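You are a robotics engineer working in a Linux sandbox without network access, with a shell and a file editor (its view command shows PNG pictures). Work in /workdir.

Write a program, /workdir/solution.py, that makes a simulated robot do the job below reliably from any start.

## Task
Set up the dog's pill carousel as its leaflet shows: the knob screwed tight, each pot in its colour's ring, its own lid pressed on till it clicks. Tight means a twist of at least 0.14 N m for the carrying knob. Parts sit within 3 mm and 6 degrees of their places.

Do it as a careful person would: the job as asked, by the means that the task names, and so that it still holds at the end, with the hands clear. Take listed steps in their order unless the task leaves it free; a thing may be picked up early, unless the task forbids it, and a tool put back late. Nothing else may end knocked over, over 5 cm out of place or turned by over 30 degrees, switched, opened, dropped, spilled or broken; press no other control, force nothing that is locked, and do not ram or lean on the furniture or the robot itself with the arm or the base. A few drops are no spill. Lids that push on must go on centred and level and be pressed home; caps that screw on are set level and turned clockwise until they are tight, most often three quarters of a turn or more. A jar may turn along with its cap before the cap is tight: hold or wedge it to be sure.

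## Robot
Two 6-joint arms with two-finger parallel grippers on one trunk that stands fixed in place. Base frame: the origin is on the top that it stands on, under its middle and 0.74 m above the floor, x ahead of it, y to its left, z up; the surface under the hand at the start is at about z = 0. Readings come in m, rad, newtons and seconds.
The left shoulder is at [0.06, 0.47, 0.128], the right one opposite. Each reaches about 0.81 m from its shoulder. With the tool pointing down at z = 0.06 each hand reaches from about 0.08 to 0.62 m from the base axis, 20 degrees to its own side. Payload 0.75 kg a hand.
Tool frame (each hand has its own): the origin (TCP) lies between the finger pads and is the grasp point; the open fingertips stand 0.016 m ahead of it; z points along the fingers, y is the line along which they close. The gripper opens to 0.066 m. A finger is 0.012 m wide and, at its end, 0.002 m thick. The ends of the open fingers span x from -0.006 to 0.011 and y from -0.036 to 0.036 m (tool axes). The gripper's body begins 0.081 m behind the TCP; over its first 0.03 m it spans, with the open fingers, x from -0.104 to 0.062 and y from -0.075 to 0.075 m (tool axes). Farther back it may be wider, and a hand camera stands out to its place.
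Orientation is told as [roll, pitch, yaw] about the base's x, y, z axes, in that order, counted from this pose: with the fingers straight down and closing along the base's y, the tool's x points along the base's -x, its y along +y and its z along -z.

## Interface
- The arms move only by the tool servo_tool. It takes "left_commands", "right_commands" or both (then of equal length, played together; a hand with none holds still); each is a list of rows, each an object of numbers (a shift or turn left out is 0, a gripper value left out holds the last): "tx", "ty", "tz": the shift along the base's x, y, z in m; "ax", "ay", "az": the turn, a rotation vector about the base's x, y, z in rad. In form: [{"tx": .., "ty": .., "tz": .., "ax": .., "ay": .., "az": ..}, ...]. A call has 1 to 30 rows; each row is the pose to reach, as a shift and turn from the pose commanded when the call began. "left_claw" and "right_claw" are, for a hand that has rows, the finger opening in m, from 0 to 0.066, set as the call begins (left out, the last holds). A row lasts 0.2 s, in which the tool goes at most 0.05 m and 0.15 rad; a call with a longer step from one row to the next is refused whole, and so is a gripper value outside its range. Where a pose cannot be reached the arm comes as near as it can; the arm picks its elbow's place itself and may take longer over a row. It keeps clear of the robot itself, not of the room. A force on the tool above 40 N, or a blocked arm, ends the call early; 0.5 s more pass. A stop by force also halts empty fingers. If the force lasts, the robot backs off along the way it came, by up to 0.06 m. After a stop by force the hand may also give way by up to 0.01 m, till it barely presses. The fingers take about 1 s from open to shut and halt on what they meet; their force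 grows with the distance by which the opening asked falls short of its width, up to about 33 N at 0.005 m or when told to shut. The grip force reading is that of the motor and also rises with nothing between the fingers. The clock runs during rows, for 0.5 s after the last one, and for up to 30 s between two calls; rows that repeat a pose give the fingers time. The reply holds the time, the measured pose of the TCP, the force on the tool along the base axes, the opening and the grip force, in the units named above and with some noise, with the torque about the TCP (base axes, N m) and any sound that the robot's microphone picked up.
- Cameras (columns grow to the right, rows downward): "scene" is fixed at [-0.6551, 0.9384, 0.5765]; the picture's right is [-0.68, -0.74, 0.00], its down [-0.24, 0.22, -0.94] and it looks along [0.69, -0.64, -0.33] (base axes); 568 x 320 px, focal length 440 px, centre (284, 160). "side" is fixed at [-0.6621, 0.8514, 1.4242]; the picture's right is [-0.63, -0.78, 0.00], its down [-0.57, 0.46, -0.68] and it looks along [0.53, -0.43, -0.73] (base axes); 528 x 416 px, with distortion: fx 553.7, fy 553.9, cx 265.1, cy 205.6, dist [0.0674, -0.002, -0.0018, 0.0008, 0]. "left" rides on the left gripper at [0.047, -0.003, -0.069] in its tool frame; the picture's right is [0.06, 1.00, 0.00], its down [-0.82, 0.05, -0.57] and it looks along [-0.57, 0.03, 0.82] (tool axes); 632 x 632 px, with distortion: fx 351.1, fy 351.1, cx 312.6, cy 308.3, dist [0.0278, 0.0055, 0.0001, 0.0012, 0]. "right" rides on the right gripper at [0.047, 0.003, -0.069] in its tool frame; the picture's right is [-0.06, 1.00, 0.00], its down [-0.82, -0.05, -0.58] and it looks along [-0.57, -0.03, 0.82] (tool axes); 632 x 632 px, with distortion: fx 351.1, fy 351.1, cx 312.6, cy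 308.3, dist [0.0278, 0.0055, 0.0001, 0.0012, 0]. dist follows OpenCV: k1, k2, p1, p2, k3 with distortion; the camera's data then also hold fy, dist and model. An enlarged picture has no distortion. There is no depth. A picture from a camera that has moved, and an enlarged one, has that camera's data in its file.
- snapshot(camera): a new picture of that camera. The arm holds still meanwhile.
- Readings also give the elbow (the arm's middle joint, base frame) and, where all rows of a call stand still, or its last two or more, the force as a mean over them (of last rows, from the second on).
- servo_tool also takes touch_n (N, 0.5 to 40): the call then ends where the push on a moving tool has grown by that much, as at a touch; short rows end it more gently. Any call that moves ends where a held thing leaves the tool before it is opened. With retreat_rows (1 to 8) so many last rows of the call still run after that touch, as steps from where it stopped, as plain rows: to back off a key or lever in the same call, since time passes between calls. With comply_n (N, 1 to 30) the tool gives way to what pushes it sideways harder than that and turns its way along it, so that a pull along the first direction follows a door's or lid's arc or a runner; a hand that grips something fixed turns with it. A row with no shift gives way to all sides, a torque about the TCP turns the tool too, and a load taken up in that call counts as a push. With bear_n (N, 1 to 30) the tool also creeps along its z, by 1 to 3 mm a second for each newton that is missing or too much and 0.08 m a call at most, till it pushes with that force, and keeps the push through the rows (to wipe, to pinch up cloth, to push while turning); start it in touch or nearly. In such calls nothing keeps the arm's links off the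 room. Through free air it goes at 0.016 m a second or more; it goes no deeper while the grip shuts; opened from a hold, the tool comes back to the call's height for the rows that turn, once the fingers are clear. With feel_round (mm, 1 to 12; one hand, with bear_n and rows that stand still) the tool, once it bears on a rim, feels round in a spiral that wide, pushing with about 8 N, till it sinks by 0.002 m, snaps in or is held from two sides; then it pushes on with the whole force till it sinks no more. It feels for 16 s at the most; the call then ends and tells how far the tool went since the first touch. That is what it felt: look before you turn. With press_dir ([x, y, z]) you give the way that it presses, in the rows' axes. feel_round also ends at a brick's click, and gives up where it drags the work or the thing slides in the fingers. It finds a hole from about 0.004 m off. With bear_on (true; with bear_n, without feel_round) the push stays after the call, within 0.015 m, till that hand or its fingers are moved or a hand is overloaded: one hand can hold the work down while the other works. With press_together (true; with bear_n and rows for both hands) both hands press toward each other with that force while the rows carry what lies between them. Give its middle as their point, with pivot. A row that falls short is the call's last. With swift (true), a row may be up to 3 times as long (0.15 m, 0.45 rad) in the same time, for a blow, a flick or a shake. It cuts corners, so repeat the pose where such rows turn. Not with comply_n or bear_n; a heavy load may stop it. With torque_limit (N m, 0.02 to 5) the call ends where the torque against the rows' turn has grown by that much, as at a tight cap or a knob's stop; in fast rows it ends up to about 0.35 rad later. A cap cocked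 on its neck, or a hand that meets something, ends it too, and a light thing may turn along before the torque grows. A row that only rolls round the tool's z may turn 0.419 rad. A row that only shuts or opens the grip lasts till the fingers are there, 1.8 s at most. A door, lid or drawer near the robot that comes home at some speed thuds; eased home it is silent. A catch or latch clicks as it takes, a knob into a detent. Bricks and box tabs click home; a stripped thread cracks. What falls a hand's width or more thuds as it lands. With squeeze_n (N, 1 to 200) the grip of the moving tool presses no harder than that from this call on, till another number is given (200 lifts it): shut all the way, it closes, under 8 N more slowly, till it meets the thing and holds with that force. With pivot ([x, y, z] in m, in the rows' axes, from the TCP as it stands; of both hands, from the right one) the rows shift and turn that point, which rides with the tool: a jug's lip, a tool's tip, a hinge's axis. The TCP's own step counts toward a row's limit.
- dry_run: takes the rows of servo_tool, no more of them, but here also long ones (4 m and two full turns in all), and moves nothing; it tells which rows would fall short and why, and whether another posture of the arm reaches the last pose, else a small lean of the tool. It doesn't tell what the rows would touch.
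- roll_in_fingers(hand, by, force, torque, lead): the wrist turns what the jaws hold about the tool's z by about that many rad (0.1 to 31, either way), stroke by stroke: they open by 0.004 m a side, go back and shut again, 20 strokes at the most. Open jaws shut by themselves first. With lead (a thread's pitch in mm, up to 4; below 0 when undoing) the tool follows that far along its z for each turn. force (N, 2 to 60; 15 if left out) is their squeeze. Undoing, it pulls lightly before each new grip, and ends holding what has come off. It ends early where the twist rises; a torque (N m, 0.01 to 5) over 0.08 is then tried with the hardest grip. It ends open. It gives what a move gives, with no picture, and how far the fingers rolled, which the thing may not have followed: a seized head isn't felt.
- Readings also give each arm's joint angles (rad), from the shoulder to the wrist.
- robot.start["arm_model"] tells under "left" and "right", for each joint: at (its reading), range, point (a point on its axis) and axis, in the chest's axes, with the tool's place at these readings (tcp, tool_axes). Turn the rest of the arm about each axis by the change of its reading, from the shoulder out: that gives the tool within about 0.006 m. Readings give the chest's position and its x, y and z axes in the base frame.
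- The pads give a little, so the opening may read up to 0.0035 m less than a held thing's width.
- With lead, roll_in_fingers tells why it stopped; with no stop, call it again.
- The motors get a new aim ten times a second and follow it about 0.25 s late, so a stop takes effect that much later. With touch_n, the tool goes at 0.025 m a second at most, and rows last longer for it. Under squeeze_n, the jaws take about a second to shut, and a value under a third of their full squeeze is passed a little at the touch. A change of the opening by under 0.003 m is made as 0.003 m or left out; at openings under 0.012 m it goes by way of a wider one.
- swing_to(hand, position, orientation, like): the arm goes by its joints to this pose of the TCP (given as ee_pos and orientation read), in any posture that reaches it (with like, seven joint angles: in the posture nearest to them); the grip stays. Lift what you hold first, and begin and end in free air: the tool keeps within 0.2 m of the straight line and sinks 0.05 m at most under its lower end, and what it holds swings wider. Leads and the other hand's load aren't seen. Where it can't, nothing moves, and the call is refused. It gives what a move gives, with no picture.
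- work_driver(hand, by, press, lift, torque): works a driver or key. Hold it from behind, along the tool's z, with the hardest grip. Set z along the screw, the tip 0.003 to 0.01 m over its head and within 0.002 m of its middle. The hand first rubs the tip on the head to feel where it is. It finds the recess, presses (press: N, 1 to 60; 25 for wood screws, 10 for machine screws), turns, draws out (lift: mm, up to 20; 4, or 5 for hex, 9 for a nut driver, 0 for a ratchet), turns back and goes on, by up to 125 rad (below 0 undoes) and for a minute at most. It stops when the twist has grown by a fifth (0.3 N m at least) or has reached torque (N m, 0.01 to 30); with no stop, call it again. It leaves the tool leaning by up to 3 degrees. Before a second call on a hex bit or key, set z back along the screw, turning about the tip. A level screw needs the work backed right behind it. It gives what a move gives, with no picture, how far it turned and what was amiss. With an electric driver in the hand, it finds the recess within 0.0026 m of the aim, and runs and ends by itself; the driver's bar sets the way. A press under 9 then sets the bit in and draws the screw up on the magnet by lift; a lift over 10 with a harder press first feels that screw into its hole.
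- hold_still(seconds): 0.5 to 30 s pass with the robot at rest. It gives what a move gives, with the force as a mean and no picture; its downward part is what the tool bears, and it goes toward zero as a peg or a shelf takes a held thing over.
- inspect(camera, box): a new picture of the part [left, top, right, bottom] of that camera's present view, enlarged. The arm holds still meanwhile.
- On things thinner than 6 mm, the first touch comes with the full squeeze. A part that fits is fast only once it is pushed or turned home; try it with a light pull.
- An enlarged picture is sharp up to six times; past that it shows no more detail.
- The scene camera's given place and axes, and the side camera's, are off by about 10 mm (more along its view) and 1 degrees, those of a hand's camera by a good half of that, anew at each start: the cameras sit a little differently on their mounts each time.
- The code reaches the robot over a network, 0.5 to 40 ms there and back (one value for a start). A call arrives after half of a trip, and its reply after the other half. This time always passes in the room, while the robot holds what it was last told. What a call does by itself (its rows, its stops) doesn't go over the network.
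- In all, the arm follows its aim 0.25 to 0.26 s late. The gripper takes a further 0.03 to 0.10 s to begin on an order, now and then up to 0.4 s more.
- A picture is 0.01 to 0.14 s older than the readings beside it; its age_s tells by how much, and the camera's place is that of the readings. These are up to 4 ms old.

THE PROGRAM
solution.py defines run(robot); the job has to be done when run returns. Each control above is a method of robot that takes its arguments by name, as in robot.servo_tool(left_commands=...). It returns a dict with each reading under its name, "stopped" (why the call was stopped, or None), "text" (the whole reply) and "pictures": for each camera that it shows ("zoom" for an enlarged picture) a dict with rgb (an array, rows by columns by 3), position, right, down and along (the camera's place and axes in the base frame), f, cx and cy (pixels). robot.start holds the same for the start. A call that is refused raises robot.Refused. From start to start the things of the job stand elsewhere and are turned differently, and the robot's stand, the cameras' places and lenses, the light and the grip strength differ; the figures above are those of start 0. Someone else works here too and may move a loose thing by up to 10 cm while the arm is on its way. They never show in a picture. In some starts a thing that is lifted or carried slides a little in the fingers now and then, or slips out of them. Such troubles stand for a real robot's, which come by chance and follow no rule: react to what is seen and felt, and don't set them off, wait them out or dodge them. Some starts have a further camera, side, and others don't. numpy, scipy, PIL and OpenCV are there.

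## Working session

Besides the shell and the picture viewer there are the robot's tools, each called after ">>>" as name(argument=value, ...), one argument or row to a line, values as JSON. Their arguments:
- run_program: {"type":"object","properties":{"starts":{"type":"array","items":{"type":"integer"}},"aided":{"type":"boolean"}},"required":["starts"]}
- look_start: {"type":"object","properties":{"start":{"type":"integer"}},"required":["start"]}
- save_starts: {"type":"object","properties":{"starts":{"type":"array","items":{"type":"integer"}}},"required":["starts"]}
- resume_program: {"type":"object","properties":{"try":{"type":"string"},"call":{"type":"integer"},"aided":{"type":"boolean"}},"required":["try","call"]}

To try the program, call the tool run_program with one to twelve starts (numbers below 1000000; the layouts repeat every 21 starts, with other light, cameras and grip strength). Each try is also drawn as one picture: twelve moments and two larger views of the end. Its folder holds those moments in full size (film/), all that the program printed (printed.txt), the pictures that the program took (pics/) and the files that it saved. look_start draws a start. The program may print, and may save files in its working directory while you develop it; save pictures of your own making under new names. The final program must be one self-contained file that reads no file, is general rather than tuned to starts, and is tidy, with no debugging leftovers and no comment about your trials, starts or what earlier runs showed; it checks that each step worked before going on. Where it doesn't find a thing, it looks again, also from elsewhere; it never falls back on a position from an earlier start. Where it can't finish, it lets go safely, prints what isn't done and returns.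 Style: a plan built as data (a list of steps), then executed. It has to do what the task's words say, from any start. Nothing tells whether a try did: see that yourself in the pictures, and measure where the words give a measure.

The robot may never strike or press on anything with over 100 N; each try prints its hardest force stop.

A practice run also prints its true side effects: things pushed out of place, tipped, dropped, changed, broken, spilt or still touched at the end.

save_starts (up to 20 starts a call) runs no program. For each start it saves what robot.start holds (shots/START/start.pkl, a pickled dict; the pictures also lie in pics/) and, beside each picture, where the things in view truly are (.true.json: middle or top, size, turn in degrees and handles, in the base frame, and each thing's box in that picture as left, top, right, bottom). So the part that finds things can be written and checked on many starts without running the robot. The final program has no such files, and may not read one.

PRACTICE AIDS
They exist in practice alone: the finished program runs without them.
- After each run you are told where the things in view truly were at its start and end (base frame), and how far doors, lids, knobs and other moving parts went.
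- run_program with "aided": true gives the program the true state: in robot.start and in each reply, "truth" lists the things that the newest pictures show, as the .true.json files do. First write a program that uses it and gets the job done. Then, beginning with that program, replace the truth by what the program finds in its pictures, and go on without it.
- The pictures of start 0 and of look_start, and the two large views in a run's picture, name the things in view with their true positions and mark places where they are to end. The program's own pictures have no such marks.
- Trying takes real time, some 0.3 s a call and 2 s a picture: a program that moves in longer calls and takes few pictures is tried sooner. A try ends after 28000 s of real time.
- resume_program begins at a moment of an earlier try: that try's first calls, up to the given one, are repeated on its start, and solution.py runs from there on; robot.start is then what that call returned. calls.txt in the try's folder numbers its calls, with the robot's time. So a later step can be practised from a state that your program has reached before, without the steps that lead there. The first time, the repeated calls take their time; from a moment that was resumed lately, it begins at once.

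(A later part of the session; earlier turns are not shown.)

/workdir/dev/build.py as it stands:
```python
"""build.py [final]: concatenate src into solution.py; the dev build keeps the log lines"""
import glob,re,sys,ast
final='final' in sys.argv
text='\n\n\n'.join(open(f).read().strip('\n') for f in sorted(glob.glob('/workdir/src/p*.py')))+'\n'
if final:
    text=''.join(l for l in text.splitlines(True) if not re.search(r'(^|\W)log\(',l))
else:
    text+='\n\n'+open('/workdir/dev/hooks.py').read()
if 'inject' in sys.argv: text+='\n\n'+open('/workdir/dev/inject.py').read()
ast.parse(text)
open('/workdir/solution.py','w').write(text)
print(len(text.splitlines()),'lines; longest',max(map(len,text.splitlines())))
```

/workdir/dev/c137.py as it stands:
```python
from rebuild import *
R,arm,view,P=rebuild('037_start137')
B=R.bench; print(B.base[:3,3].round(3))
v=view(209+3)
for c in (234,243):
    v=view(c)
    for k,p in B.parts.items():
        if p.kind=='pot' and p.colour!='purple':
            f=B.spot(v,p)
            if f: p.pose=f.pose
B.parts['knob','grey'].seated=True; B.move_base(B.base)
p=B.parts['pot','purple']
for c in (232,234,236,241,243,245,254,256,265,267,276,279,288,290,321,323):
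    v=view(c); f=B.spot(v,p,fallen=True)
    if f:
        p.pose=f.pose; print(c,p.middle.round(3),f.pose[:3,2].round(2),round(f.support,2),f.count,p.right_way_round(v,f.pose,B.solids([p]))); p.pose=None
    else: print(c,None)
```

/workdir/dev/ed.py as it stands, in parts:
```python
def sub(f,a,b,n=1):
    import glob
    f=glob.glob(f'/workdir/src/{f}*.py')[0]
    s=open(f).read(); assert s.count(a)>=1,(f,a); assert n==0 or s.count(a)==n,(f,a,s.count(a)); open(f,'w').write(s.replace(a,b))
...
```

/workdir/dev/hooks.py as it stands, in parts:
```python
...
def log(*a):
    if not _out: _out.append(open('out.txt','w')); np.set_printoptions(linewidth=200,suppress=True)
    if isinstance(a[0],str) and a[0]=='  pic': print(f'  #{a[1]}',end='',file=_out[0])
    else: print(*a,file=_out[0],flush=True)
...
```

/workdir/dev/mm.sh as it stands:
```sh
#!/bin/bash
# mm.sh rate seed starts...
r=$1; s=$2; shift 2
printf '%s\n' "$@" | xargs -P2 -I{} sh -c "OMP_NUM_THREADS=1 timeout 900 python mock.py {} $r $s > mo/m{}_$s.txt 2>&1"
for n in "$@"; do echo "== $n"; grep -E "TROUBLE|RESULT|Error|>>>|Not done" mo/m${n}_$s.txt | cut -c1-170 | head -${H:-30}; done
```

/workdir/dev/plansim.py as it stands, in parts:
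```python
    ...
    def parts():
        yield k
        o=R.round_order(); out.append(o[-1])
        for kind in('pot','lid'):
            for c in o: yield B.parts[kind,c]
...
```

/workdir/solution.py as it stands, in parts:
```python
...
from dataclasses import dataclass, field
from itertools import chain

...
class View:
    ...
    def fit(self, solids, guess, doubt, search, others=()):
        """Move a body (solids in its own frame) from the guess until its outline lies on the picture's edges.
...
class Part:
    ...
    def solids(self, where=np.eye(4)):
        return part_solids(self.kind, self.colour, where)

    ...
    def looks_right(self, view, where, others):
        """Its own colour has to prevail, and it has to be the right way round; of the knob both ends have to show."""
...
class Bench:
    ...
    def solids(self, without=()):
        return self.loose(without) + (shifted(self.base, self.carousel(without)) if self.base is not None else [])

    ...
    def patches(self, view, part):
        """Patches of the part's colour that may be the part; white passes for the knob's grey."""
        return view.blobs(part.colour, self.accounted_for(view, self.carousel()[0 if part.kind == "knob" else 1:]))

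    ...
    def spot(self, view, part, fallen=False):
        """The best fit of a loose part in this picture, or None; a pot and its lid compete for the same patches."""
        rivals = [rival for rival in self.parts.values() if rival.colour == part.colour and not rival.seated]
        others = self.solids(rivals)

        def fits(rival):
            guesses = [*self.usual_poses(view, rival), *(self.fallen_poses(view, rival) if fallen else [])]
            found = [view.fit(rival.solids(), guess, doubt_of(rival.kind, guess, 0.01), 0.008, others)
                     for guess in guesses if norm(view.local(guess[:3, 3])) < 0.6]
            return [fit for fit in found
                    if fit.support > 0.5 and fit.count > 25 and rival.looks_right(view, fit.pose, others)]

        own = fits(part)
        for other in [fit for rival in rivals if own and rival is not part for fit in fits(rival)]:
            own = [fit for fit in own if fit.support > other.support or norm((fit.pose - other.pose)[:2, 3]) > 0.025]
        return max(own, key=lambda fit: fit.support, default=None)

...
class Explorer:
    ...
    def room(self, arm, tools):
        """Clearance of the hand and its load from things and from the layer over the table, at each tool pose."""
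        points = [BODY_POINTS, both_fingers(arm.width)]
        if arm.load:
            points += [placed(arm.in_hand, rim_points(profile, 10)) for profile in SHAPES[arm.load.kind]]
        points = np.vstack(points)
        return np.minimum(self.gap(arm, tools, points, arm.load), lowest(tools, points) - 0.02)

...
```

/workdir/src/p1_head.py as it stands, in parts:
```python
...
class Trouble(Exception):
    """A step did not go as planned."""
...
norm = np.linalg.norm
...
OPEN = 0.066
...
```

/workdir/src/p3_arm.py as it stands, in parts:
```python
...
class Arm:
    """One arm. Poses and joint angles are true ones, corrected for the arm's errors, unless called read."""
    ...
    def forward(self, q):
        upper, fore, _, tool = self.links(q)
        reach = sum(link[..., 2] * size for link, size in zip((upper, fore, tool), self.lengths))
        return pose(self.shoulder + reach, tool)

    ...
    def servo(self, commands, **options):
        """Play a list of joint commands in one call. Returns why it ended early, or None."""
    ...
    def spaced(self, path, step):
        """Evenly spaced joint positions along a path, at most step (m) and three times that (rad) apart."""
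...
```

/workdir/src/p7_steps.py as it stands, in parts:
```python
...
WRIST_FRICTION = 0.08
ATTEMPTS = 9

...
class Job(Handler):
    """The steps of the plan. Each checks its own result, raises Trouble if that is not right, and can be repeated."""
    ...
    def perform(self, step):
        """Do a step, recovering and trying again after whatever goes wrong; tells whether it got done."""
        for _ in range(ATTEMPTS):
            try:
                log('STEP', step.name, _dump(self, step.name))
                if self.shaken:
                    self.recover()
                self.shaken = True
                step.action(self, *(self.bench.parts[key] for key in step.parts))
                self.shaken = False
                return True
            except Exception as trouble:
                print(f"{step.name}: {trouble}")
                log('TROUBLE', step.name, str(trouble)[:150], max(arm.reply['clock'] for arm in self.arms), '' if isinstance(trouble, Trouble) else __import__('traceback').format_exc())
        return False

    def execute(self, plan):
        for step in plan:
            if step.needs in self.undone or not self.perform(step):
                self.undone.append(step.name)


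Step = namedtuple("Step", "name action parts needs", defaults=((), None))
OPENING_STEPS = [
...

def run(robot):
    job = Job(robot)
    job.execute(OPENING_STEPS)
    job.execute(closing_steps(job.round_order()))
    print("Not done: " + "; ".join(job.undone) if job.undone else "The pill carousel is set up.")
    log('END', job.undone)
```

```bash
cd /workdir; cp -r src src_bak_037; cp solution.py dev/solution_037_final.py; cd dev; cat ed.py; python - <<'E'
from ed import *
sub('p4','''        """The best fit of a loose part in this picture, or None; a pot and its lid compete for the same patches."""
        rivals = [rival for rival in self.parts.values() if rival.colour == part.colour and not rival.seated]
        others = self.solids(rivals)

''','''        """The best fit of a loose part in this picture, or None; a pot and its lid compete for the same patches.

        Of a fallen part neither end may show. A close fit then has to do, and may be the wrong way round.
        """
        rivals = [rival for rival in self.parts.values() if rival.colour == part.colour and not rival.seated]
        others = self.solids(rivals)

        def convinces(rival, fit):
            verdict = fit.support > 0.5 and fit.count > 25 and rival.looks_right(view, fit.pose, others)
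            return fallen and fit.support > 0.75 if verdict is None else verdict

''')
sub('p4','''            return [fit for fit in found
                    if fit.support > 0.5 and fit.count > 25 and rival.looks_right(view, fit.pose, others)]
''','''            return [fit for fit in found if convinces(rival, fit)]
''')
sub('p1','from itertools import chain','from itertools import chain, groupby')
sub('p7','ATTEMPTS = 9','ATTEMPTS = 7')
sub('p7','''        for _ in range(ATTEMPTS):
            try:''','''        for _ in range(0 if step.needs in self.undone else ATTEMPTS):
            try:''')
sub('p7','''        for step in plan:
            if step.needs in self.undone or not self.perform(step):
                self.undone.append(step.name)
''','''        """Do the steps in order. One that fails gets another turn at the end of its stage, when there is more room."""
        for _, stage in groupby(plan, key=lambda step: step.stage):
            put_off = [step for step in stage if not self.perform(step)]
            self.undone += [step.name for step in put_off if not self.perform(step)]
''')
s=open('/workdir/src/p7_steps.py').read()
a=s.index('Step = namedtuple('); b=s.index('def run(robot)')
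s=s[:a]+'''Step = namedtuple("Step", "stage name action parts needs", defaults=((), None))
OPENING_STEPS = [
    Step("arms", "calibrate the arms", Job.calibrate_arms),
    Step("table", "survey the table", Job.survey, (), "calibrate the arms"),
    Step("base", "have the base within reach", Job.draw_base_near, (), "survey the table"),
    Step("knob", "screw the knob tight", Job.fit_knob, [("knob", "grey")], "survey the table"),
]


def closing_steps(colours):
    return [
        *(Step("pots", f"seat the {c} pot", Job.seat_pot, [("pot", c)], "survey the table") for c in colours),
        *(Step("lids", f"press the {c} lid on", Job.close_lid, [("lid", c)], f"seat the {c} pot") for c in colours),
        *(Step("check", f"check the {c} lid", Job.close_lid, [("lid", c)], f"press the {c} lid on") for c in colours),
        Step("end", "take the hands clear", Job.stand_back),
    ]


'''+s[b:]
open('/workdir/src/p7_steps.py','w').write(s)
E
OMP_NUM_THREADS=1 python c137.py; cd ..; python dev/build.py final; grep -n "Step(" dev/*.py | grep -v solution_ | head
```

```text
def sub(f,a,b,n=1):
    import glob
    f=glob.glob(f'/workdir/src/{f}*.py')[0]
    s=open(f).read(); assert s.count(a)>=1,(f,a); assert n==0 or s.count(a)==n,(f,a,s.count(a)); open(f,'w').write(s.replace(a,b))
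def between(f,a,b,new):
    """replace from the start of a up to (not including) b"""
    import glob
    f=glob.glob(f'/workdir/src/{f}*.py')[0]
    s=open(f).read(); assert s.count(a)==1,(f,a,s.count(a)); i=s.index(a); j=len(s) if b is None else s.index(b,i+1); open(f,'w').write(s[:i]+new+s[j:])
[ 0.22  -0.076  0.   ]
232 [0.305 0.193 0.018] [ 0.65 -0.76  0.  ] 0.96 55 None
234 [0.305 0.193 0.018] [ 0.64 -0.76 -0.  ] 0.99 74 None
236 [0.305 0.193 0.018] [ 0.65 -0.76 -0.  ] 0.98 42 None
241 None
243 [0.305 0.193 0.018] [-0.65  0.76 -0.  ] 0.91 45 None
245 [0.305 0.193 0.018] [ 0.64 -0.77 -0.  ] 0.93 121 None
254 [0.304 0.194 0.018] [ 0.64 -0.77  0.  ] 0.98 45 None
256 [0.305 0.193 0.018] [ 0.64 -0.77  0.  ] 0.83 122 None
265 [0.305 0.194 0.018] [ 0.64 -0.77  0.  ] 0.98 45 None
267 [0.305 0.193 0.018] [-0.64  0.77 -0.  ] 0.82 123 None
276 [0.305 0.194 0.018] [ 0.64 -0.77  0.  ] 0.91 45 None
279 [0.304 0.193 0.018] [-0.64  0.77 -0.  ] 0.8 134 None
288 [0.305 0.193 0.018] [ 0.64 -0.77  0.  ] 1.0 44 None
290 [0.305 0.194 0.018] [-0.64  0.76  0.  ] 0.85 124 None
321 [0.305 0.193 0.018] [ 0.63 -0.77 -0.  ] 0.93 46 None
323 None
1884 lines; longest 120
dev/e31.py:100:    Step("calibrate the arms", Job.calibrate_arms),
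dev/e31.py:101:    Step("survey the table", Job.survey, (), "calibrate the arms"),
dev/e31.py:102:    Step("have the base within reach", Job.draw_base_near, (), "survey the table"),
dev/e31.py:103:    Step("screw the knob tight", Job.fit_knob, [("knob", "grey")], "survey the table"),
dev/e31.py:109:        *(Step(f"seat the {c} pot", Job.seat_pot, [("pot", c)], "survey the table") for c in colours),
dev/e31.py:110:        *(Step(f"press the {c} lid on", Job.close_lid, [("lid", c)], f"seat the {c} pot") for c in colours),
dev/e31.py:111:        *(Step(f"check the {c} pot and lid", Job.close_lid, [("lid", c)], f"press the {c} lid on") for c in colours),
dev/e31.py:112:        Step("take the hands clear", Job.stand_back),
```

```bash
cd /workdir; cat > dev/inject.py <<'E'
# dev only: let the load go in mid-carry, to exercise the recovery
import zlib as _zlib
_play, _dropped, _rng = Arm.play, {}, []
_CHANCE, _MOST = dict(knob=0.4, pot=0.25, lid=0.25), dict(knob=1, pot=2, lid=2)
def _faulty(self, commands):
    if not _rng: _rng.append(np.random.default_rng(_zlib.crc32(self.robot.start['pictures']['left']['rgb'].tobytes())))
    g, p = _rng[0], self.load
    far = norm((self.forward(np.asarray(commands)[-1]) - self.forward(self.command))[:2, 3]) > 0.06
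    if p is not None and far and len(commands) > 5 and self.holding and _dropped.get(p.kind, 0) < _MOST[p.kind] and g.random() < _CHANCE[p.kind]:
        _dropped[p.kind] = _dropped.get(p.kind, 0) + 1
        k = int(g.integers(0, min(4, len(commands) - 3) if g.random() < 0.65 else len(commands) - 3))
        if k: _play(self, commands[:k])
        log('>>> drop', p, (self.pose @ self.in_hand)[:3, 3].round(3), (self.pose @ self.in_hand)[:3, 2].round(2))
        rows = [self.command]
        for c in commands[k:k + 3]: rows.extend(self.spaced(np.array([rows[-1], c]), 0.045)[1:])
        self.servo(rows[1:], **{self.side + '_claw': min(self.width + 0.008, OPEN)})
        self.servo([self.command] * 3, **{self.side + '_claw': 0.0})
        raise Trouble('the held thing left the tool')
    _play(self, commands)
Arm.play = _faulty
E
python dev/build.py; cd dev; H=12 ./mm.sh 0.1 2 11 13 | cut -c1-120; cd ..; python dev/build.py inject
```

```text
1953 lines; longest 342
== 11
>>> drop the red pot up [0.188 0.068 0.08 ]
TROUBLE seat the red pot the red pot has slipped 518.0 
>>> slide the orange pot
>>> slide the blue pot
>>> slide the pink lid
>>> moved the green lid [-0.045  0.017  0.   ]
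>>> moved the blue lid [0.038 0.016 0.   ]
>>> slide the yellow lid
TROUBLE press the green lid on the green lid has moved 988.2 
TROUBLE press the blue lid on the blue lid has moved 1040.3 
>>> drop the blue lid up [ 0.139 -0.194  0.113]
TROUBLE press the blue lid on the blue lid has slipped 1064.9 
== 13
>>> drop the orange pot up [0.206 0.02  0.139]
TROUBLE seat the orange pot the orange pot has slipped 655.7 
TROUBLE seat the orange pot the orange pot is not where it was 670.3 
>>> drop the green pot over [0.313 0.05  0.072]
TROUBLE seat the green pot the green pot has slipped 795.4 
RESULT ['13', '0.1', '2'] [] 1233 65
1975 lines; longest 342
```

```bash
cd /workdir/dev; tail -1 mo/m11_2.txt
```

```text
RESULT ['11', '0.1', '2'] [] 1154 59
```

>>> run_program(
  starts=[137,0,1,3,5,7,8,12,13,18,19,20],
)

```text
start 137: the program ran to its end; ended at 1617 s after 923 calls; force stops 0; side effects: none; picture: runs/038_start137/film.png
truly, at the start (base frame, m): pill carousel base middle [0.221, -0.077, 0.016], turned 50.0 degrees; day pot middle [0.119, 0.178, 0.017], turned -135.0 degrees; day pot middle [0.499, -0.016, 0.017], turned -128.0 degrees; day pot middle [0.208, 0.263, 0.017], turned 25.0 degrees; day pot middle [0.536, 0.156, 0.017], turned 84.0 degrees; day pot middle [0.283, 0.215, 0.017], turned 132.0 degrees; day pot middle [0.365, 0.193, 0.017], turned 57.0 degrees; day pot middle [0.429, 0.126, 0.017], turned -111.0 degrees; day lid middle [0.406, -0.384, 0.006], turned -134.0 degrees; day lid middle [0.484, -0.157, 0.006], turned -36.0 degrees; day lid middle [0.341, -0.482, 0.006], turned -83.0 degrees; day lid middle [0.366, -0.295, 0.006], turned 179.0 degrees; day lid middle [0.05, -0.299, 0.006], turned -103.0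 degrees; day lid middle [0.43, -0.293, 0.006], turned 1.0 degrees; day lid middle [0.183, -0.283, 0.006], turned -41.0 degrees; carrying knob middle [0.452, -0.535, 0.017], turned -50.0 degrees
truly, at the end (base frame, m): pill carousel base middle [0.221, -0.078, 0.016], turned 50.0 degrees; day pot middle [0.174, -0.038, 0.037], turned 175.0 degrees; day pot middle [0.222, -0.016, 0.037], turned 103.0 degrees; day pot middle [0.269, -0.041, 0.037], turned -74.0 degrees; day pot middle [0.28, -0.092, 0.037], turned 93.0 degrees; day pot middle [0.246, -0.134, 0.037], turned 111.0 degrees; day pot middle [0.192, -0.132, 0.037], turned -4.0 degrees; day pot middle [0.161, -0.09, 0.037], turned -72.0 degrees; day lid middle [0.174, -0.038, 0.051], turned 157.0 degrees; day lid middle [0.222, -0.016, 0.051], turned 114.0 degrees; day lid middle [0.269, -0.041, 0.051], turned 107.0 degrees; day lid middle [0.28, -0.092, 0.051], turned -73.0 degrees; day lid middle [0.246, -0.134, 0.051], turned -94.0 degrees; day lid middle [0.192, -0.132, 0.051], turned -17.0 degrees; day lid middle [0.161, -0.09, 0.051], turned -112.0 degrees; carrying knob middle [0.221, -0.078, 0.06], turned -76.0 degrees
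screw the knob tight: the held thing left the tool
seat the red pot: the held thing left the tool
seat the red pot: the red pot has moved
seat the red pot: the red pot has moved
seat the red pot: the held thing left the tool
press the purple lid on: the held thing left the tool
The pill carousel is set up.

start 0: the program ran to its end; ended at 1380 s after 834 calls; force stops 0; side effects: none; picture: runs/038_start0/film.png
truly, at the start (base frame, m): pill carousel base middle [0.252, -0.151, 0.016], turned -93.0 degrees; day pot middle [0.236, 0.285, 0.017], turned 14.0 degrees; day pot middle [0.263, 0.2, 0.017], turned -167.0 degrees; day pot middle [0.032, 0.223, 0.017], turned 60.0 degrees; day pot middle [0.407, -0.103, 0.017], turned -164.0 degrees; day pot middle [0.259, 0.044, 0.017], turned 150.0 degrees; day pot middle [0.438, -0.019, 0.017], turned -23.0 degrees; day pot middle [0.164, 0.183, 0.017], turned 11.0 degrees; day lid middle [0.181, -0.355, 0.006], turned 73.0 degrees; day lid middle [0.427, -0.189, 0.006], turned 170.0 degrees; day lid middle [0.06, -0.212, 0.006], turned -166.0 degrees; day lid middle [0.373, -0.481, 0.006], turned 68.0 degrees; day lid middle [0.34, -0.397, 0.006], turned 53.0 degrees; day lid middle [0.204, -0.512, 0.006], turned -53.0 degrees; day lid middle [0.251, -0.378, 0.006], turned -178.0 degrees; carrying knob middle [0.54, -0.395, 0.017], turned -124.0 degrees
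truly, at the end (base frame, m): pill carousel base middle [0.252, -0.151, 0.016], turned -93.0 degrees; day pot middle [0.313, -0.154, 0.037], turned 58.0 degrees; day pot middle [0.287, -0.201, 0.037], turned -173.0 degrees; day pot middle [0.236, -0.21, 0.037], turned 59.0 degrees; day pot middle [0.195, -0.175, 0.037], turned -169.0 degrees; day pot middle [0.198, -0.122, 0.037], turned 57.0 degrees; day pot middle [0.241, -0.091, 0.037], turned -135.0 degrees; day pot middle [0.292, -0.105, 0.037], turned -157.0 degrees; day lid middle [0.313, -0.154, 0.051], turned -71.0 degrees; day lid middle [0.287, -0.201, 0.051], turned -139.0 degrees; day lid middle [0.236, -0.21, 0.051], turned 151.0 degrees; day lid middle [0.195, -0.175, 0.051], turned 66.0 degrees; day lid middle [0.198, -0.122, 0.051], turned 40.0 degrees; day lid middle [0.241, -0.091, 0.051], turned -139.0 degrees; day lid middle [0.292, -0.105, 0.051], turned 12.0 degrees; carrying knob middle [0.252, -0.151, 0.06], turned -14.0 degrees
screw the knob tight: the held thing left the tool
seat the pink pot: the held thing left the tool
seat the pink pot: the held thing left the tool
press the pink lid on: the held thing left the tool
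press the red lid on: the held thing left the tool
The pill carousel is set up.

start 1: the program ran to its end; ended at 1283 s after 739 calls; force stops 0; side effects: none; picture: runs/038_start1/film.png
truly, at the start (base frame, m): pill carousel base middle [0.235, -0.142, 0.016], turned 104.0 degrees; day pot middle [0.392, 0.124, 0.017], turned 34.0 degrees; day pot middle [0.476, -0.13, 0.017], turned -72.0 degrees; day pot middle [0.18, 0.1, 0.017], turned 56.0 degrees; day pot middle [0.257, 0.054, 0.017], turned -180.0 degrees; day pot middle [0.415, -0.263, 0.017], turned 26.0 degrees; day pot middle [0.323, 0.243, 0.017], turned 128.0 degrees; day pot middle [0.308, 0.115, 0.017], turned 123.0 degrees; day lid middle [0.041, -0.32, 0.006], turned 164.0 degrees; day lid middle [0.525, -0.493, 0.006], turned 19.0 degrees; day lid middle [0.432, -0.504, 0.006], turned -145.0 degrees; day lid middle [0.27, -0.428, 0.006], turned -90.0 degrees; day lid middle [0.488, -0.401, 0.006], turned -132.0 degrees; day lid middle [0.336, -0.345, 0.006], turned -52.0 degrees; day lid middle [0.323, -0.596, 0.006], turned 176.0 degrees; carrying knob middle [0.214, -0.328, 0.017], turned -52.0 degrees
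truly, at the end (base frame, m): pill carousel base middle [0.234, -0.145, 0.016], turned 102.0 degrees; day pot middle [0.174, -0.158, 0.037], turned -26.0 degrees; day pot middle [0.186, -0.107, 0.037], turned 110.0 degrees; day pot middle [0.234, -0.084, 0.037], turned 60.0 degrees; day pot middle [0.282, -0.107, 0.037], turned 42.0 degrees; day pot middle [0.294, -0.159, 0.037], turned 144.0 degrees; day pot middle [0.261, -0.2, 0.037], turned 117.0 degrees; day pot middle [0.207, -0.2, 0.037], turned 64.0 degrees; day lid middle [0.174, -0.158, 0.051], turned 55.0 degrees; day lid middle [0.186, -0.107, 0.051], turned -40.0 degrees; day lid middle [0.234, -0.084, 0.051], turned 97.0 degrees; day lid middle [0.282, -0.107, 0.051], turned 91.0 degrees; day lid middle [0.294, -0.159, 0.051], turned 1.0 degrees; day lid middle [0.261, -0.2, 0.051], turned 19.0 degrees; day lid middle [0.207, -0.2, 0.051], turned -112.0 degrees; carrying knob middle [0.234, -0.145, 0.06], turned -177.0 degrees
seat the red pot: the held thing left the tool
The pill carousel is set up.

start 3: the program ran to its end; ended at 1518 s after 915 calls; force stops 0; side effects: none; picture: runs/038_start3/film.png
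truly, at the start (base frame, m): pill carousel base middle [0.328, -0.071, 0.016], turned -88.0 degrees; day pot middle [0.125, 0.041, 0.017], turned 62.0 degrees; day pot middle [0.495, 0.204, 0.017], turned 25.0 degrees; day pot middle [0.354, 0.329, 0.017], turned -11.0 degrees; day pot middle [0.398, 0.212, 0.017], turned -47.0 degrees; day pot middle [0.224, 0.247, 0.017], turned 96.0 degrees; day pot middle [0.34, 0.124, 0.017], turned -87.0 degrees; day pot middle [0.423, 0.099, 0.017], turned -19.0 degrees; day lid middle [0.278, -0.304, 0.006], turned -177.0 degrees; day lid middle [0.488, -0.096, 0.006], turned 76.0 degrees; day lid middle [0.484, -0.32, 0.006], turned 155.0 degrees; day lid middle [0.464, -0.428, 0.006], turned 33.0 degrees; day lid middle [0.082, -0.286, 0.006], turned 142.0 degrees; day lid middle [0.136, -0.141, 0.006], turned -112.0 degrees; day lid middle [0.405, -0.283, 0.006], turned -51.0 degrees; carrying knob middle [0.216, -0.526, 0.017], turned 129.0 degrees
truly, at the end (base frame, m): pill carousel base middle [0.328, -0.074, 0.016], turned -90.0 degrees; day pot middle [0.389, -0.074, 0.037], turned 143.0 degrees; day pot middle [0.366, -0.121, 0.037], turned 4.0 degrees; day pot middle [0.314, -0.134, 0.037], turned -95.0 degrees; day pot middle [0.273, -0.101, 0.037], turned -116.0 degrees; day pot middle [0.273, -0.047, 0.037], turned 102.0 degrees; day pot middle [0.315, -0.015, 0.037], turned -127.0 degrees; day pot middle [0.367, -0.026, 0.037], turned -98.0 degrees; day lid middle [0.389, -0.074, 0.051], turned -58.0 degrees; day lid middle [0.366, -0.121, 0.051], turned 104.0 degrees; day lid middle [0.314, -0.134, 0.051], turned -136.0 degrees; day lid middle [0.273, -0.101, 0.051], turned 23.0 degrees; day lid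 middle [0.273, -0.047, 0.051], turned 21.0 degrees; day lid middle [0.315, -0.015, 0.051], turned -124.0 degrees; day lid middle [0.367, -0.026, 0.051], turned 130.0 degrees; carrying knob middle [0.328, -0.074, 0.06], turned -125.0 degrees
screw the knob tight: the held thing left the tool
screw the knob tight: the right arm was stopped: stopped in row 5 (right hand): the held thing left the tool; the commanded pose is now the measured one
seat the blue pot: the held thing left the tool
seat the yellow pot: the held thing left the tool
press the purple lid on: the held thing left the tool
press the purple lid on: the held thing left the tool
The pill carousel is set up.

start 5: the program ran to its end; ended at 1537 s after 886 calls; force stops 0; side effects: none; picture: runs/038_start5/film.png
truly, at the start (base frame, m): pill carousel base middle [0.334, 0.019, 0.016], turned -90.0 degrees; day pot middle [0.228, 0.303, 0.017], turned -141.0 degrees; day pot middle [0.425, 0.373, 0.017], turned -45.0 degrees; day pot middle [0.428, 0.181, 0.017], turned -51.0 degrees; day pot middle [0.248, 0.206, 0.017], turned -59.0 degrees; day pot middle [0.122, 0.058, 0.017], turned 173.0 degrees; day pot middle [0.488, 0.053, 0.017], turned -137.0 degrees; day pot middle [0.474, 0.264, 0.017], turned 177.0 degrees; day lid middle [0.046, -0.163, 0.006], turned 8.0 degrees; day lid middle [0.54, -0.11, 0.006], turned -22.0 degrees; day lid middle [0.242, -0.156, 0.006], turned 61.0 degrees; day lid middle [0.354, -0.351, 0.006], turned -9.0 degrees; day lid middle [0.354, -0.208, 0.006], turned -27.0 degrees; day lid middle [0.453, -0.152, 0.006], turned -69.0 degrees; day lid middle [0.17, -0.275, 0.006], turned 115.0 degrees; carrying knob middle [0.512, -0.362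, 0.017], turned -168.0 degrees
truly, at the end (base frame, m): pill carousel base middle [0.333, 0.02, 0.016], turned -91.0 degrees; day pot middle [0.394, 0.019, 0.037], turned 66.0 degrees; day pot middle [0.37, -0.029, 0.037], turned -43.0 degrees; day pot middle [0.318, -0.04, 0.037], turned 85.0 degrees; day pot middle [0.278, -0.006, 0.037], turned 0.0 degrees; day pot middle [0.278, 0.047, 0.037], turned -159.0 degrees; day pot middle [0.32, 0.08, 0.037], turned -160.0 degrees; day pot middle [0.372, 0.067, 0.037], turned 152.0 degrees; day lid middle [0.394, 0.019, 0.051], turned -124.0 degrees; day lid middle [0.37, -0.029, 0.051], turned 84.0 degrees; day lid middle [0.318, -0.04, 0.051], turned 49.0 degrees; day lid middle [0.278, -0.006, 0.051], turned -31.0 degrees; day lid middle [0.278, 0.047, 0.051], turned -68.0 degrees; day lid middle [0.32, 0.08, 0.051], turned -3.0 degrees; day lid middle [0.372, 0.067, 0.051], turned 59.0 degrees; carrying knob middle [0.333, 0.02, 0.06], turned -6.0 degrees
screw the knob tight: the held thing left the tool
seat the pink pot: the held thing left the tool
seat the orange pot: the held thing left the tool
press the pink lid on: the held thing left the tool
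press the red lid on: the held thing left the tool
The pill carousel is set up.

start 7: the program ran to its end; ended at 1494 s after 857 calls; force stops 0; side effects: none; picture: runs/038_start7/film.png
truly, at the start (base frame, m): pill carousel base middle [0.253, -0.05, 0.016], turned -99.0 degrees; day pot middle [0.305, 0.16, 0.017], turned -10.0 degrees; day pot middle [0.427, 0.161, 0.017], turned -85.0 degrees; day pot middle [0.436, 0.002, 0.017], turned -126.0 degrees; day pot middle [0.289, 0.222, 0.017], turned -21.0 degrees; day pot middle [0.213, 0.126, 0.017], turned 130.0 degrees; day pot middle [0.189, 0.201, 0.017], turned -111.0 degrees; day pot middle [0.448, 0.074, 0.017], turned -23.0 degrees; day lid middle [0.318, -0.34, 0.006], turned -173.0 degrees; day lid middle [0.319, -0.426, 0.006], turned 44.0 degrees; day lid middle [0.091, -0.293, 0.006], turned 72.0 degrees; day lid middle [0.06, -0.165, 0.006], turned -101.0 degrees; day lid middle [0.279, -0.215, 0.006], turned 67.0 degrees; day lid middle [0.444, -0.155, 0.006], turned 113.0 degrees; day lid middle [0.233, -0.341, 0.006], turned 78.0 degrees; carrying knob middle [0.427, -0.331, 0.017], turned 151.0 degrees
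truly, at the end (base frame, m): pill carousel base middle [0.253, -0.05, 0.016], turned -99.0 degrees; day pot middle [0.313, -0.06, 0.037], turned 134.0 degrees; day pot middle [0.283, -0.103, 0.037], turned -4.0 degrees; day pot middle [0.23, -0.107, 0.037], turned -115.0 degrees; day pot middle [0.195, -0.067, 0.037], turned 176.0 degrees; day pot middle [0.203, -0.014, 0.037], turned 141.0 degrees; day pot middle [0.249, 0.012, 0.037], turned 25.0 degrees; day pot middle [0.299, -0.009, 0.037], turned 159.0 degrees; day lid middle [0.313, -0.06, 0.051], turned -52.0 degrees; day lid middle [0.283, -0.103, 0.051], turned 127.0 degrees; day lid middle [0.23, -0.107, 0.051], turned 32.0 degrees; day lid middle [0.195, -0.067, 0.051], turned 171.0 degrees; day lid middle [0.203, -0.014, 0.051], turned -25.0 degrees; day lid middle [0.249, 0.012, 0.051], turned -37.0 degrees; day lid middle [0.299, -0.009, 0.051], turned -122.0 degrees; carrying knob middle [0.253, -0.05, 0.06], turned 43.0 degrees
seat the purple pot: the held thing left the tool
seat the green pot: the held thing left the tool
seat the green pot: the green pot is the other way round
press the green lid on: the held thing left the tool
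press the blue lid on: the held thing left the tool
The pill carousel is set up.

start 8: the program ran to its end; ended at 1488 s after 863 calls; force stops 0; side effects: none; picture: runs/038_start8/film.png
truly, at the start (base frame, m): pill carousel base middle [0.225, -0.07, 0.016], turned -90.0 degrees; day pot middle [0.246, 0.268, 0.017], turned 138.0 degrees; day pot middle [0.146, 0.201, 0.017], turned 9.0 degrees; day pot middle [0.37, 0.183, 0.017], turned 137.0 degrees; day pot middle [0.1, 0.096, 0.017], turned -103.0 degrees; day pot middle [0.199, 0.107, 0.017], turned -123.0 degrees; day pot middle [0.333, 0.092, 0.017], turned 142.0 degrees; day pot middle [0.03, 0.203, 0.017], turned 75.0 degrees; day lid middle [0.291, -0.224, 0.006], turned 136.0 degrees; day lid middle [0.399, -0.351, 0.006], turned 27.0 degrees; day lid middle [-0.023, -0.228, 0.006], turned -38.0 degrees; day lid middle [0.167, -0.271, 0.006], turned -174.0 degrees; day lid middle [0.268, -0.36, 0.006], turned 5.0 degrees; day lid middle [0.344, -0.451, 0.006], turned -96.0 degrees; day lid middle [-0.011, -0.31, 0.006], turned 134.0 degrees; carrying knob middle [0.232, -0.437, 0.017], turned 7.0 degrees
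truly, at the end (base frame, m): pill carousel base middle [0.225, -0.071, 0.016], turned -91.0 degrees; day pot middle [0.286, -0.072, 0.037], turned -146.0 degrees; day pot middle [0.263, -0.119, 0.037], turned 68.0 degrees; day pot middle [0.211, -0.13, 0.037], turned 44.0 degrees; day pot middle [0.17, -0.097, 0.037], turned -145.0 degrees; day pot middle [0.171, -0.043, 0.037], turned -83.0 degrees; day pot middle [0.212, -0.011, 0.037], turned 101.0 degrees; day pot middle [0.264, -0.023, 0.037], turned 35.0 degrees; day lid middle [0.286, -0.072, 0.051], turned -125.0 degrees; day lid middle [0.263, -0.119, 0.051], turned 129.0 degrees; day lid middle [0.211, -0.13, 0.051], turned -28.0 degrees; day lid middle [0.17, -0.097, 0.051], turned 127.0 degrees; day lid middle [0.171, -0.043, 0.051], turned -74.0 degrees; day lid middle [0.212, -0.011, 0.051], turned 171.0 degrees; day lid middle [0.264, -0.023, 0.051], turned -175.0 degrees; carrying knob middle [0.225, -0.071, 0.06], turned -170.0 degrees
seat the red pot: the held thing left the tool
seat the red pot: the held thing left the tool
press the blue lid on: the held thing left the tool
press the blue lid on: the held thing left the tool
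press the yellow lid on: the right arm was stopped: stopped in row 6 (right hand): the held thing left the tool; the commanded pose is now the measured one
The pill carousel is set up.

start 12: the program ran to its end; ended at 1486 s after 858 calls; force stops 0; side effects: none; picture: runs/038_start12/film.png
truly, at the start (base frame, m): pill carousel base middle [0.283, -0.072, 0.016], turned -92.0 degrees; day pot middle [0.418, 0.314, 0.017], turned 180.0 degrees; day pot middle [0.221, 0.118, 0.017], turned 96.0 degrees; day pot middle [0.409, 0.088, 0.017], turned -167.0 degrees; day pot middle [0.453, 0.203, 0.017], turned 45.0 degrees; day pot middle [0.306, 0.081, 0.017], turned -173.0 degrees; day pot middle [0.265, 0.309, 0.017], turned -107.0 degrees; day pot middle [0.445, -0.091, 0.017], turned -139.0 degrees; day lid middle [0.406, -0.242, 0.006], turned -49.0 degrees; day lid middle [0.542, -0.308, 0.006], turned 50.0 degrees; day lid middle [0.486, -0.221, 0.006], turned 5.0 degrees; day lid middle [0.311, -0.328, 0.006], turned -112.0 degrees; day lid middle [0.491, 0.114, 0.006], turned -75.0 degrees; day lid middle [0.422, -0.392, 0.006], turned -27.0 degrees; day lid middle [0.38, -0.465, 0.006], turned 136.0 degrees; carrying knob middle [0.271, -0.43, 0.017], turned -43.0 degrees
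truly, at the end (base frame, m): pill carousel base middle [0.283, -0.072, 0.016], turned -93.0 degrees; day pot middle [0.344, -0.075, 0.037], turned -100.0 degrees; day pot middle [0.319, -0.122, 0.037], turned 105.0 degrees; day pot middle [0.266, -0.131, 0.037], turned 173.0 degrees; day pot middle [0.227, -0.095, 0.037], turned -36.0 degrees; day pot middle [0.23, -0.043, 0.037], turned -147.0 degrees; day pot middle [0.273, -0.012, 0.037], turned -163.0 degrees; day pot middle [0.324, -0.027, 0.037], turned 38.0 degrees; day lid middle [0.344, -0.075, 0.051], turned 37.0 degrees; day lid middle [0.319, -0.122, 0.051], turned 138.0 degrees; day lid middle [0.266, -0.131, 0.051], turned 3.0 degrees; day lid middle [0.227, -0.095, 0.051], turned -77.0 degrees; day lid middle [0.23, -0.043, 0.051], turned 34.0 degrees; day lid middle [0.273, -0.012, 0.051], turned -142.0 degrees; day lid middle [0.324, -0.027, 0.051], turned -17.0 degrees; carrying knob middle [0.283, -0.072, 0.06], turned -69.0 degrees
seat the red pot: the red pot has moved
seat the yellow pot: the held thing left the tool
press the red lid on: the held thing left the tool
press the green lid on: the held thing left the tool
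The pill carousel is set up.

start 13: the program ran to its end; ended at 1506 s after 901 calls; force stops 0; side effects: none; picture: runs/038_start13/film.png
truly, at the start (base frame, m): pill carousel base middle [0.2, -0.12, 0.016], turned -91.0 degrees; day pot middle [0.352, 0.049, 0.017], turned -21.0 degrees; day pot middle [0.326, 0.134, 0.017], turned 154.0 degrees; day pot middle [0.154, 0.112, 0.017], turned -23.0 degrees; day pot middle [0.24, 0.171, 0.017], turned 50.0 degrees; day pot middle [0.21, 0.045, 0.017], turned 82.0 degrees; day pot middle [0.019, 0.153, 0.017], turned -47.0 degrees; day pot middle [0.384, -0.107, 0.017], turned -155.0 degrees; day lid middle [0.385, -0.281, 0.006], turned 114.0 degrees; day lid middle [0.129, -0.584, 0.006], turned -61.0 degrees; day lid middle [0.244, -0.343, 0.006], turned -171.0 degrees; day lid middle [0.305, -0.487, 0.006], turned 66.0 degrees; day lid middle [0.401, -0.405, 0.006], turned 179.0 degrees; day lid middle [0.309, -0.401, 0.006], turned 82.0 degrees; day lid middle [0.163, -0.358, 0.006], turned -88.0 degrees; carrying knob middle [0.214, -0.444, 0.017], turned -114.0 degrees
truly, at the end (base frame, m): pill carousel base middle [0.2, -0.121, 0.016], turned -91.0 degrees; day pot middle [0.261, -0.122, 0.037], turned 68.0 degrees; day pot middle [0.237, -0.169, 0.037], turned -95.0 degrees; day pot middle [0.186, -0.18, 0.037], turned -14.0 degrees; day pot middle [0.145, -0.147, 0.037], turned -9.0 degrees; day pot middle [0.145, -0.094, 0.037], turned -8.0 degrees; day pot middle [0.188, -0.061, 0.037], turned -69.0 degrees; day pot middle [0.239, -0.074, 0.037], turned -25.0 degrees; day lid middle [0.261, -0.122, 0.051], turned 122.0 degrees; day lid middle [0.237, -0.169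, 0.051], turned 108.0 degrees; day lid middle [0.186, -0.18, 0.051], turned -152.0 degrees; day lid middle [0.145, -0.147, 0.051], turned 66.0 degrees; day lid middle [0.145, -0.094, 0.051], turned 178.0 degrees; day lid middle [0.188, -0.061, 0.051], turned -89.0 degrees; day lid middle [0.239, -0.074, 0.051], turned -90.0 degrees; carrying knob middle [0.2, -0.121, 0.06], turned 68.0 degrees
seat the orange pot: the held thing left the tool
seat the green pot: the green pot has moved
seat the green pot: the green pot has moved
seat the green pot: the held thing left the tool
press the purple lid on: the held thing left the tool
press the pink lid on: the held thing left the tool
The pill carousel is set up.

start 18: the program ran to its end; ended at 1697 s after 994 calls; force stops 0; side effects: none; picture: runs/038_start18/film.png
truly, at the start (base frame, m): pill carousel base middle [0.443, -0.054, 0.016], turned 91.0 degrees; day pot middle [0.249, 0.136, 0.017], turned -116.0 degrees; day pot middle [0.2, -0.087, 0.017], turned 15.0 degrees; day pot middle [0.129, 0.019, 0.017], turned 69.0 degrees; day pot middle [0.354, 0.241, 0.017], turned 22.0 degrees; day pot middle [0.493, 0.154, 0.017], turned 161.0 degrees; day pot middle [0.212, 0.23, 0.017], turned 172.0 degrees; day pot middle [0.431, 0.101, 0.017], turned 168.0 degrees; day lid middle [0.146, -0.217, 0.006], turned -166.0 degrees; day lid middle [0.369, -0.355, 0.006], turned 140.0 degrees; day lid middle [0.451, -0.414, 0.006], turned 90.0 degrees; day lid middle [0.276, -0.033, 0.006], turned -66.0 degrees; day lid middle [0.497, -0.319, 0.006], turned -6.0 degrees; day lid middle [0.269, -0.286, 0.006], turned 83.0 degrees; day lid middle [0.262, -0.415, 0.006], turned -31.0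 degrees; carrying knob middle [0.496, -0.235, 0.017], turned 149.0 degrees
truly, at the end (base frame, m): pill carousel base middle [0.425, -0.074, 0.016], turned 90.0 degrees; day pot middle [0.363, -0.074, 0.037], turned 134.0 degrees; day pot middle [0.387, -0.027, 0.037], turned -86.0 degrees; day pot middle [0.438, -0.015, 0.037], turned 24.0 degrees; day pot middle [0.479, -0.047, 0.037], turned 91.0 degrees; day pot middle [0.479, -0.101, 0.037], turned -169.0 degrees; day pot middle [0.438, -0.134, 0.037], turned 152.0 degrees; day pot middle [0.386, -0.122, 0.037], turned 110.0 degrees; day lid middle [0.363, -0.074, 0.051], turned 106.0 degrees; day lid middle [0.387, -0.027, 0.051], turned 54.0 degrees; day lid middle [0.438, -0.015, 0.051], turned -42.0 degrees; day lid middle [0.479, -0.047, 0.051], turned -13.0 degrees; day lid middle [0.479, -0.101, 0.051], turned -3.0 degrees; day lid middle [0.438, -0.134, 0.051], turned 175.0 degrees; day lid middle [0.386, -0.122, 0.051], turned -20.0 degrees; carrying knob middle [0.425, -0.074, 0.06], turned -6.0 degrees
screw the knob tight: the held thing left the tool
seat the yellow pot: the held thing left the tool
seat the yellow pot: the held thing left the tool
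press the blue lid on: the held thing left the tool
press the blue lid on: the held thing left the tool
The pill carousel is set up.

start 19: the program ran to its end; ended at 1620 s after 871 calls; force stops 0; side effects: none; picture: runs/038_start19/film.png
truly, at the start (base frame, m): pill carousel base middle [0.174, -0.022, 0.016], turned -87.0 degrees; day pot middle [0.332, 0.1, 0.017], turned -124.0 degrees; day pot middle [-0.028, 0.322, 0.017], turned -29.0 degrees; day pot middle [0.24, 0.262, 0.017], turned -165.0 degrees; day pot middle [0.018, 0.121, 0.017], turned -46.0 degrees; day pot middle [-0.026, 0.202, 0.017], turned 6.0 degrees; day pot middle [0.12, 0.245, 0.017], turned 77.0 degrees; day pot middle [0.184, 0.19, 0.017], turned -79.0 degrees; day lid middle [0.222, -0.405, 0.006], turned -125.0 degrees; day lid middle [0.205, -0.241, 0.006], turned -8.0 degrees; day lid middle [0.188, -0.334, 0.006], turned 92.0 degrees; day lid middle [0.089, -0.237, 0.006], turned 134.0 degrees; day lid middle [0.349, -0.038, 0.006], turned -71.0 degrees; day lid middle [0.011, -0.317, 0.006], turned -121.0 degrees; day lid middle [0.305, -0.225, 0.006], turned 6.0 degrees; carrying knob middle [0.371, -0.361, 0.017], turned 52.0 degrees
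truly, at the end (base frame, m): pill carousel base middle [0.173, -0.024, 0.016], turned -86.0 degrees; day pot middle [0.234, -0.02, 0.037], turned 152.0 degrees; day pot middle [0.215, -0.069, 0.037], turned -136.0 degrees; day pot middle [0.164, -0.084, 0.037], turned -51.0 degrees; day pot middle [0.12, -0.054, 0.037], turned 28.0 degrees; day pot middle [0.117, -0.001, 0.037], turned 91.0 degrees; day pot middle [0.156, 0.035, 0.037], turned 70.0 degrees; day pot middle [0.209, 0.027, 0.037], turned -143.0 degrees; day lid middle [0.234, -0.02, 0.051], turned 93.0 degrees; day lid middle [0.215, -0.069, 0.051], turned 35.0 degrees; day lid middle [0.164, -0.084, 0.051], turned -123.0 degrees; day lid middle [0.12, -0.054, 0.051], turned 59.0 degrees; day lid middle [0.117, -0.001, 0.051], turned -157.0 degrees; day lid middle [0.156, 0.035, 0.051], turned -143.0 degrees; day lid middle [0.209, 0.027, 0.051], turned 169.0 degrees; carrying knob middle [0.173, -0.024, 0.06], turned -2.0 degrees
screw the knob tight: the held thing left the tool
seat the orange pot: the held thing left the tool
press the purple lid on: the held thing left the tool
press the red lid on: the held thing left the tool
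The pill carousel is set up.

start 20: the program ran to its end; ended at 1667 s after 961 calls; force stops 0; side effects: none; picture: runs/038_start20/film.png
truly, at the start (base frame, m): pill carousel base middle [0.43, -0.061, 0.016], turned -78.0 degrees; day pot middle [0.31, 0.183, 0.017], turned -85.0 degrees; day pot middle [0.268, 0.369, 0.017], turned -38.0 degrees; day pot middle [0.184, 0.175, 0.017], turned -36.0 degrees; day pot middle [0.468, 0.217, 0.017], turned 9.0 degrees; day pot middle [0.247, 0.085, 0.017], turned 81.0 degrees; day pot middle [0.401, 0.257, 0.017], turned 119.0 degrees; day pot middle [0.516, 0.122, 0.017], turned -54.0 degrees; day lid middle [0.318, -0.332, 0.006], turned -144.0 degrees; day lid middle [0.382, -0.248, 0.006], turned 80.0 degrees; day lid middle [0.166, -0.315, 0.006], turned 18.0 degrees; day lid middle [0.206, -0.444, 0.006], turned 180.0 degrees; day lid middle [0.246, -0.137, 0.006], turned -3.0 degrees; day lid middle [0.303, -0.251, 0.006], turned -121.0 degrees; day lid middle [0.475, -0.234, 0.006], turned -84.0 degrees; carrying knob middle [0.354, -0.494, 0.017], turned -40.0 degrees
truly, at the end (base frame, m): pill carousel base middle [0.39, -0.045, 0.016], turned -74.0 degrees; day pot middle [0.449, -0.028, 0.037], turned 19.0 degrees; day pot middle [0.44, -0.081, 0.037], turned -44.0 degrees; day pot middle [0.393, -0.106, 0.037], turned -29.0 degrees; day pot middle [0.344, -0.086, 0.037], turned -54.0 degrees; day pot middle [0.33, -0.035, 0.037], turned 101.0 degrees; day pot middle [0.361, 0.009, 0.037], turned -137.0 degrees; day pot middle [0.414, 0.012, 0.037], turned -88.0 degrees; day lid middle [0.449, -0.028, 0.051], turned 5.0 degrees; day lid middle [0.44, -0.081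, 0.051], turned 166.0 degrees; day lid middle [0.393, -0.106, 0.051], turned 174.0 degrees; day lid middle [0.344, -0.086, 0.051], turned -174.0 degrees; day lid middle [0.33, -0.035, 0.051], turned -46.0 degrees; day lid middle [0.361, 0.009, 0.051], turned 103.0 degrees; day lid middle [0.414, 0.012, 0.051], turned -85.0 degrees; carrying knob middle [0.39, -0.045, 0.06], turned -89.0 degrees
screw the knob tight: the held thing left the tool
seat the purple pot: the held thing left the tool
seat the purple pot: the held thing left the tool
seat the purple pot: the purple pot is the other way round
press the pink lid on: the held thing left the tool
The pill carousel is set up.
```

```bash
cd /workdir; cp -r src src_bak_038; python dev/build.py final; grep -cE "_faulty|log\(|_dump|pickle" solution.py; grep -c ">>> drop" runs/038_start*/out.txt | awk -F: '{s+=$2} END{print s" injected drops"}'; md5sum solution.py
```

```text
1884 lines; longest 120
0
48 injected drops
6f7381174f0e010a9e983261baf4c6e7  solution.py
```

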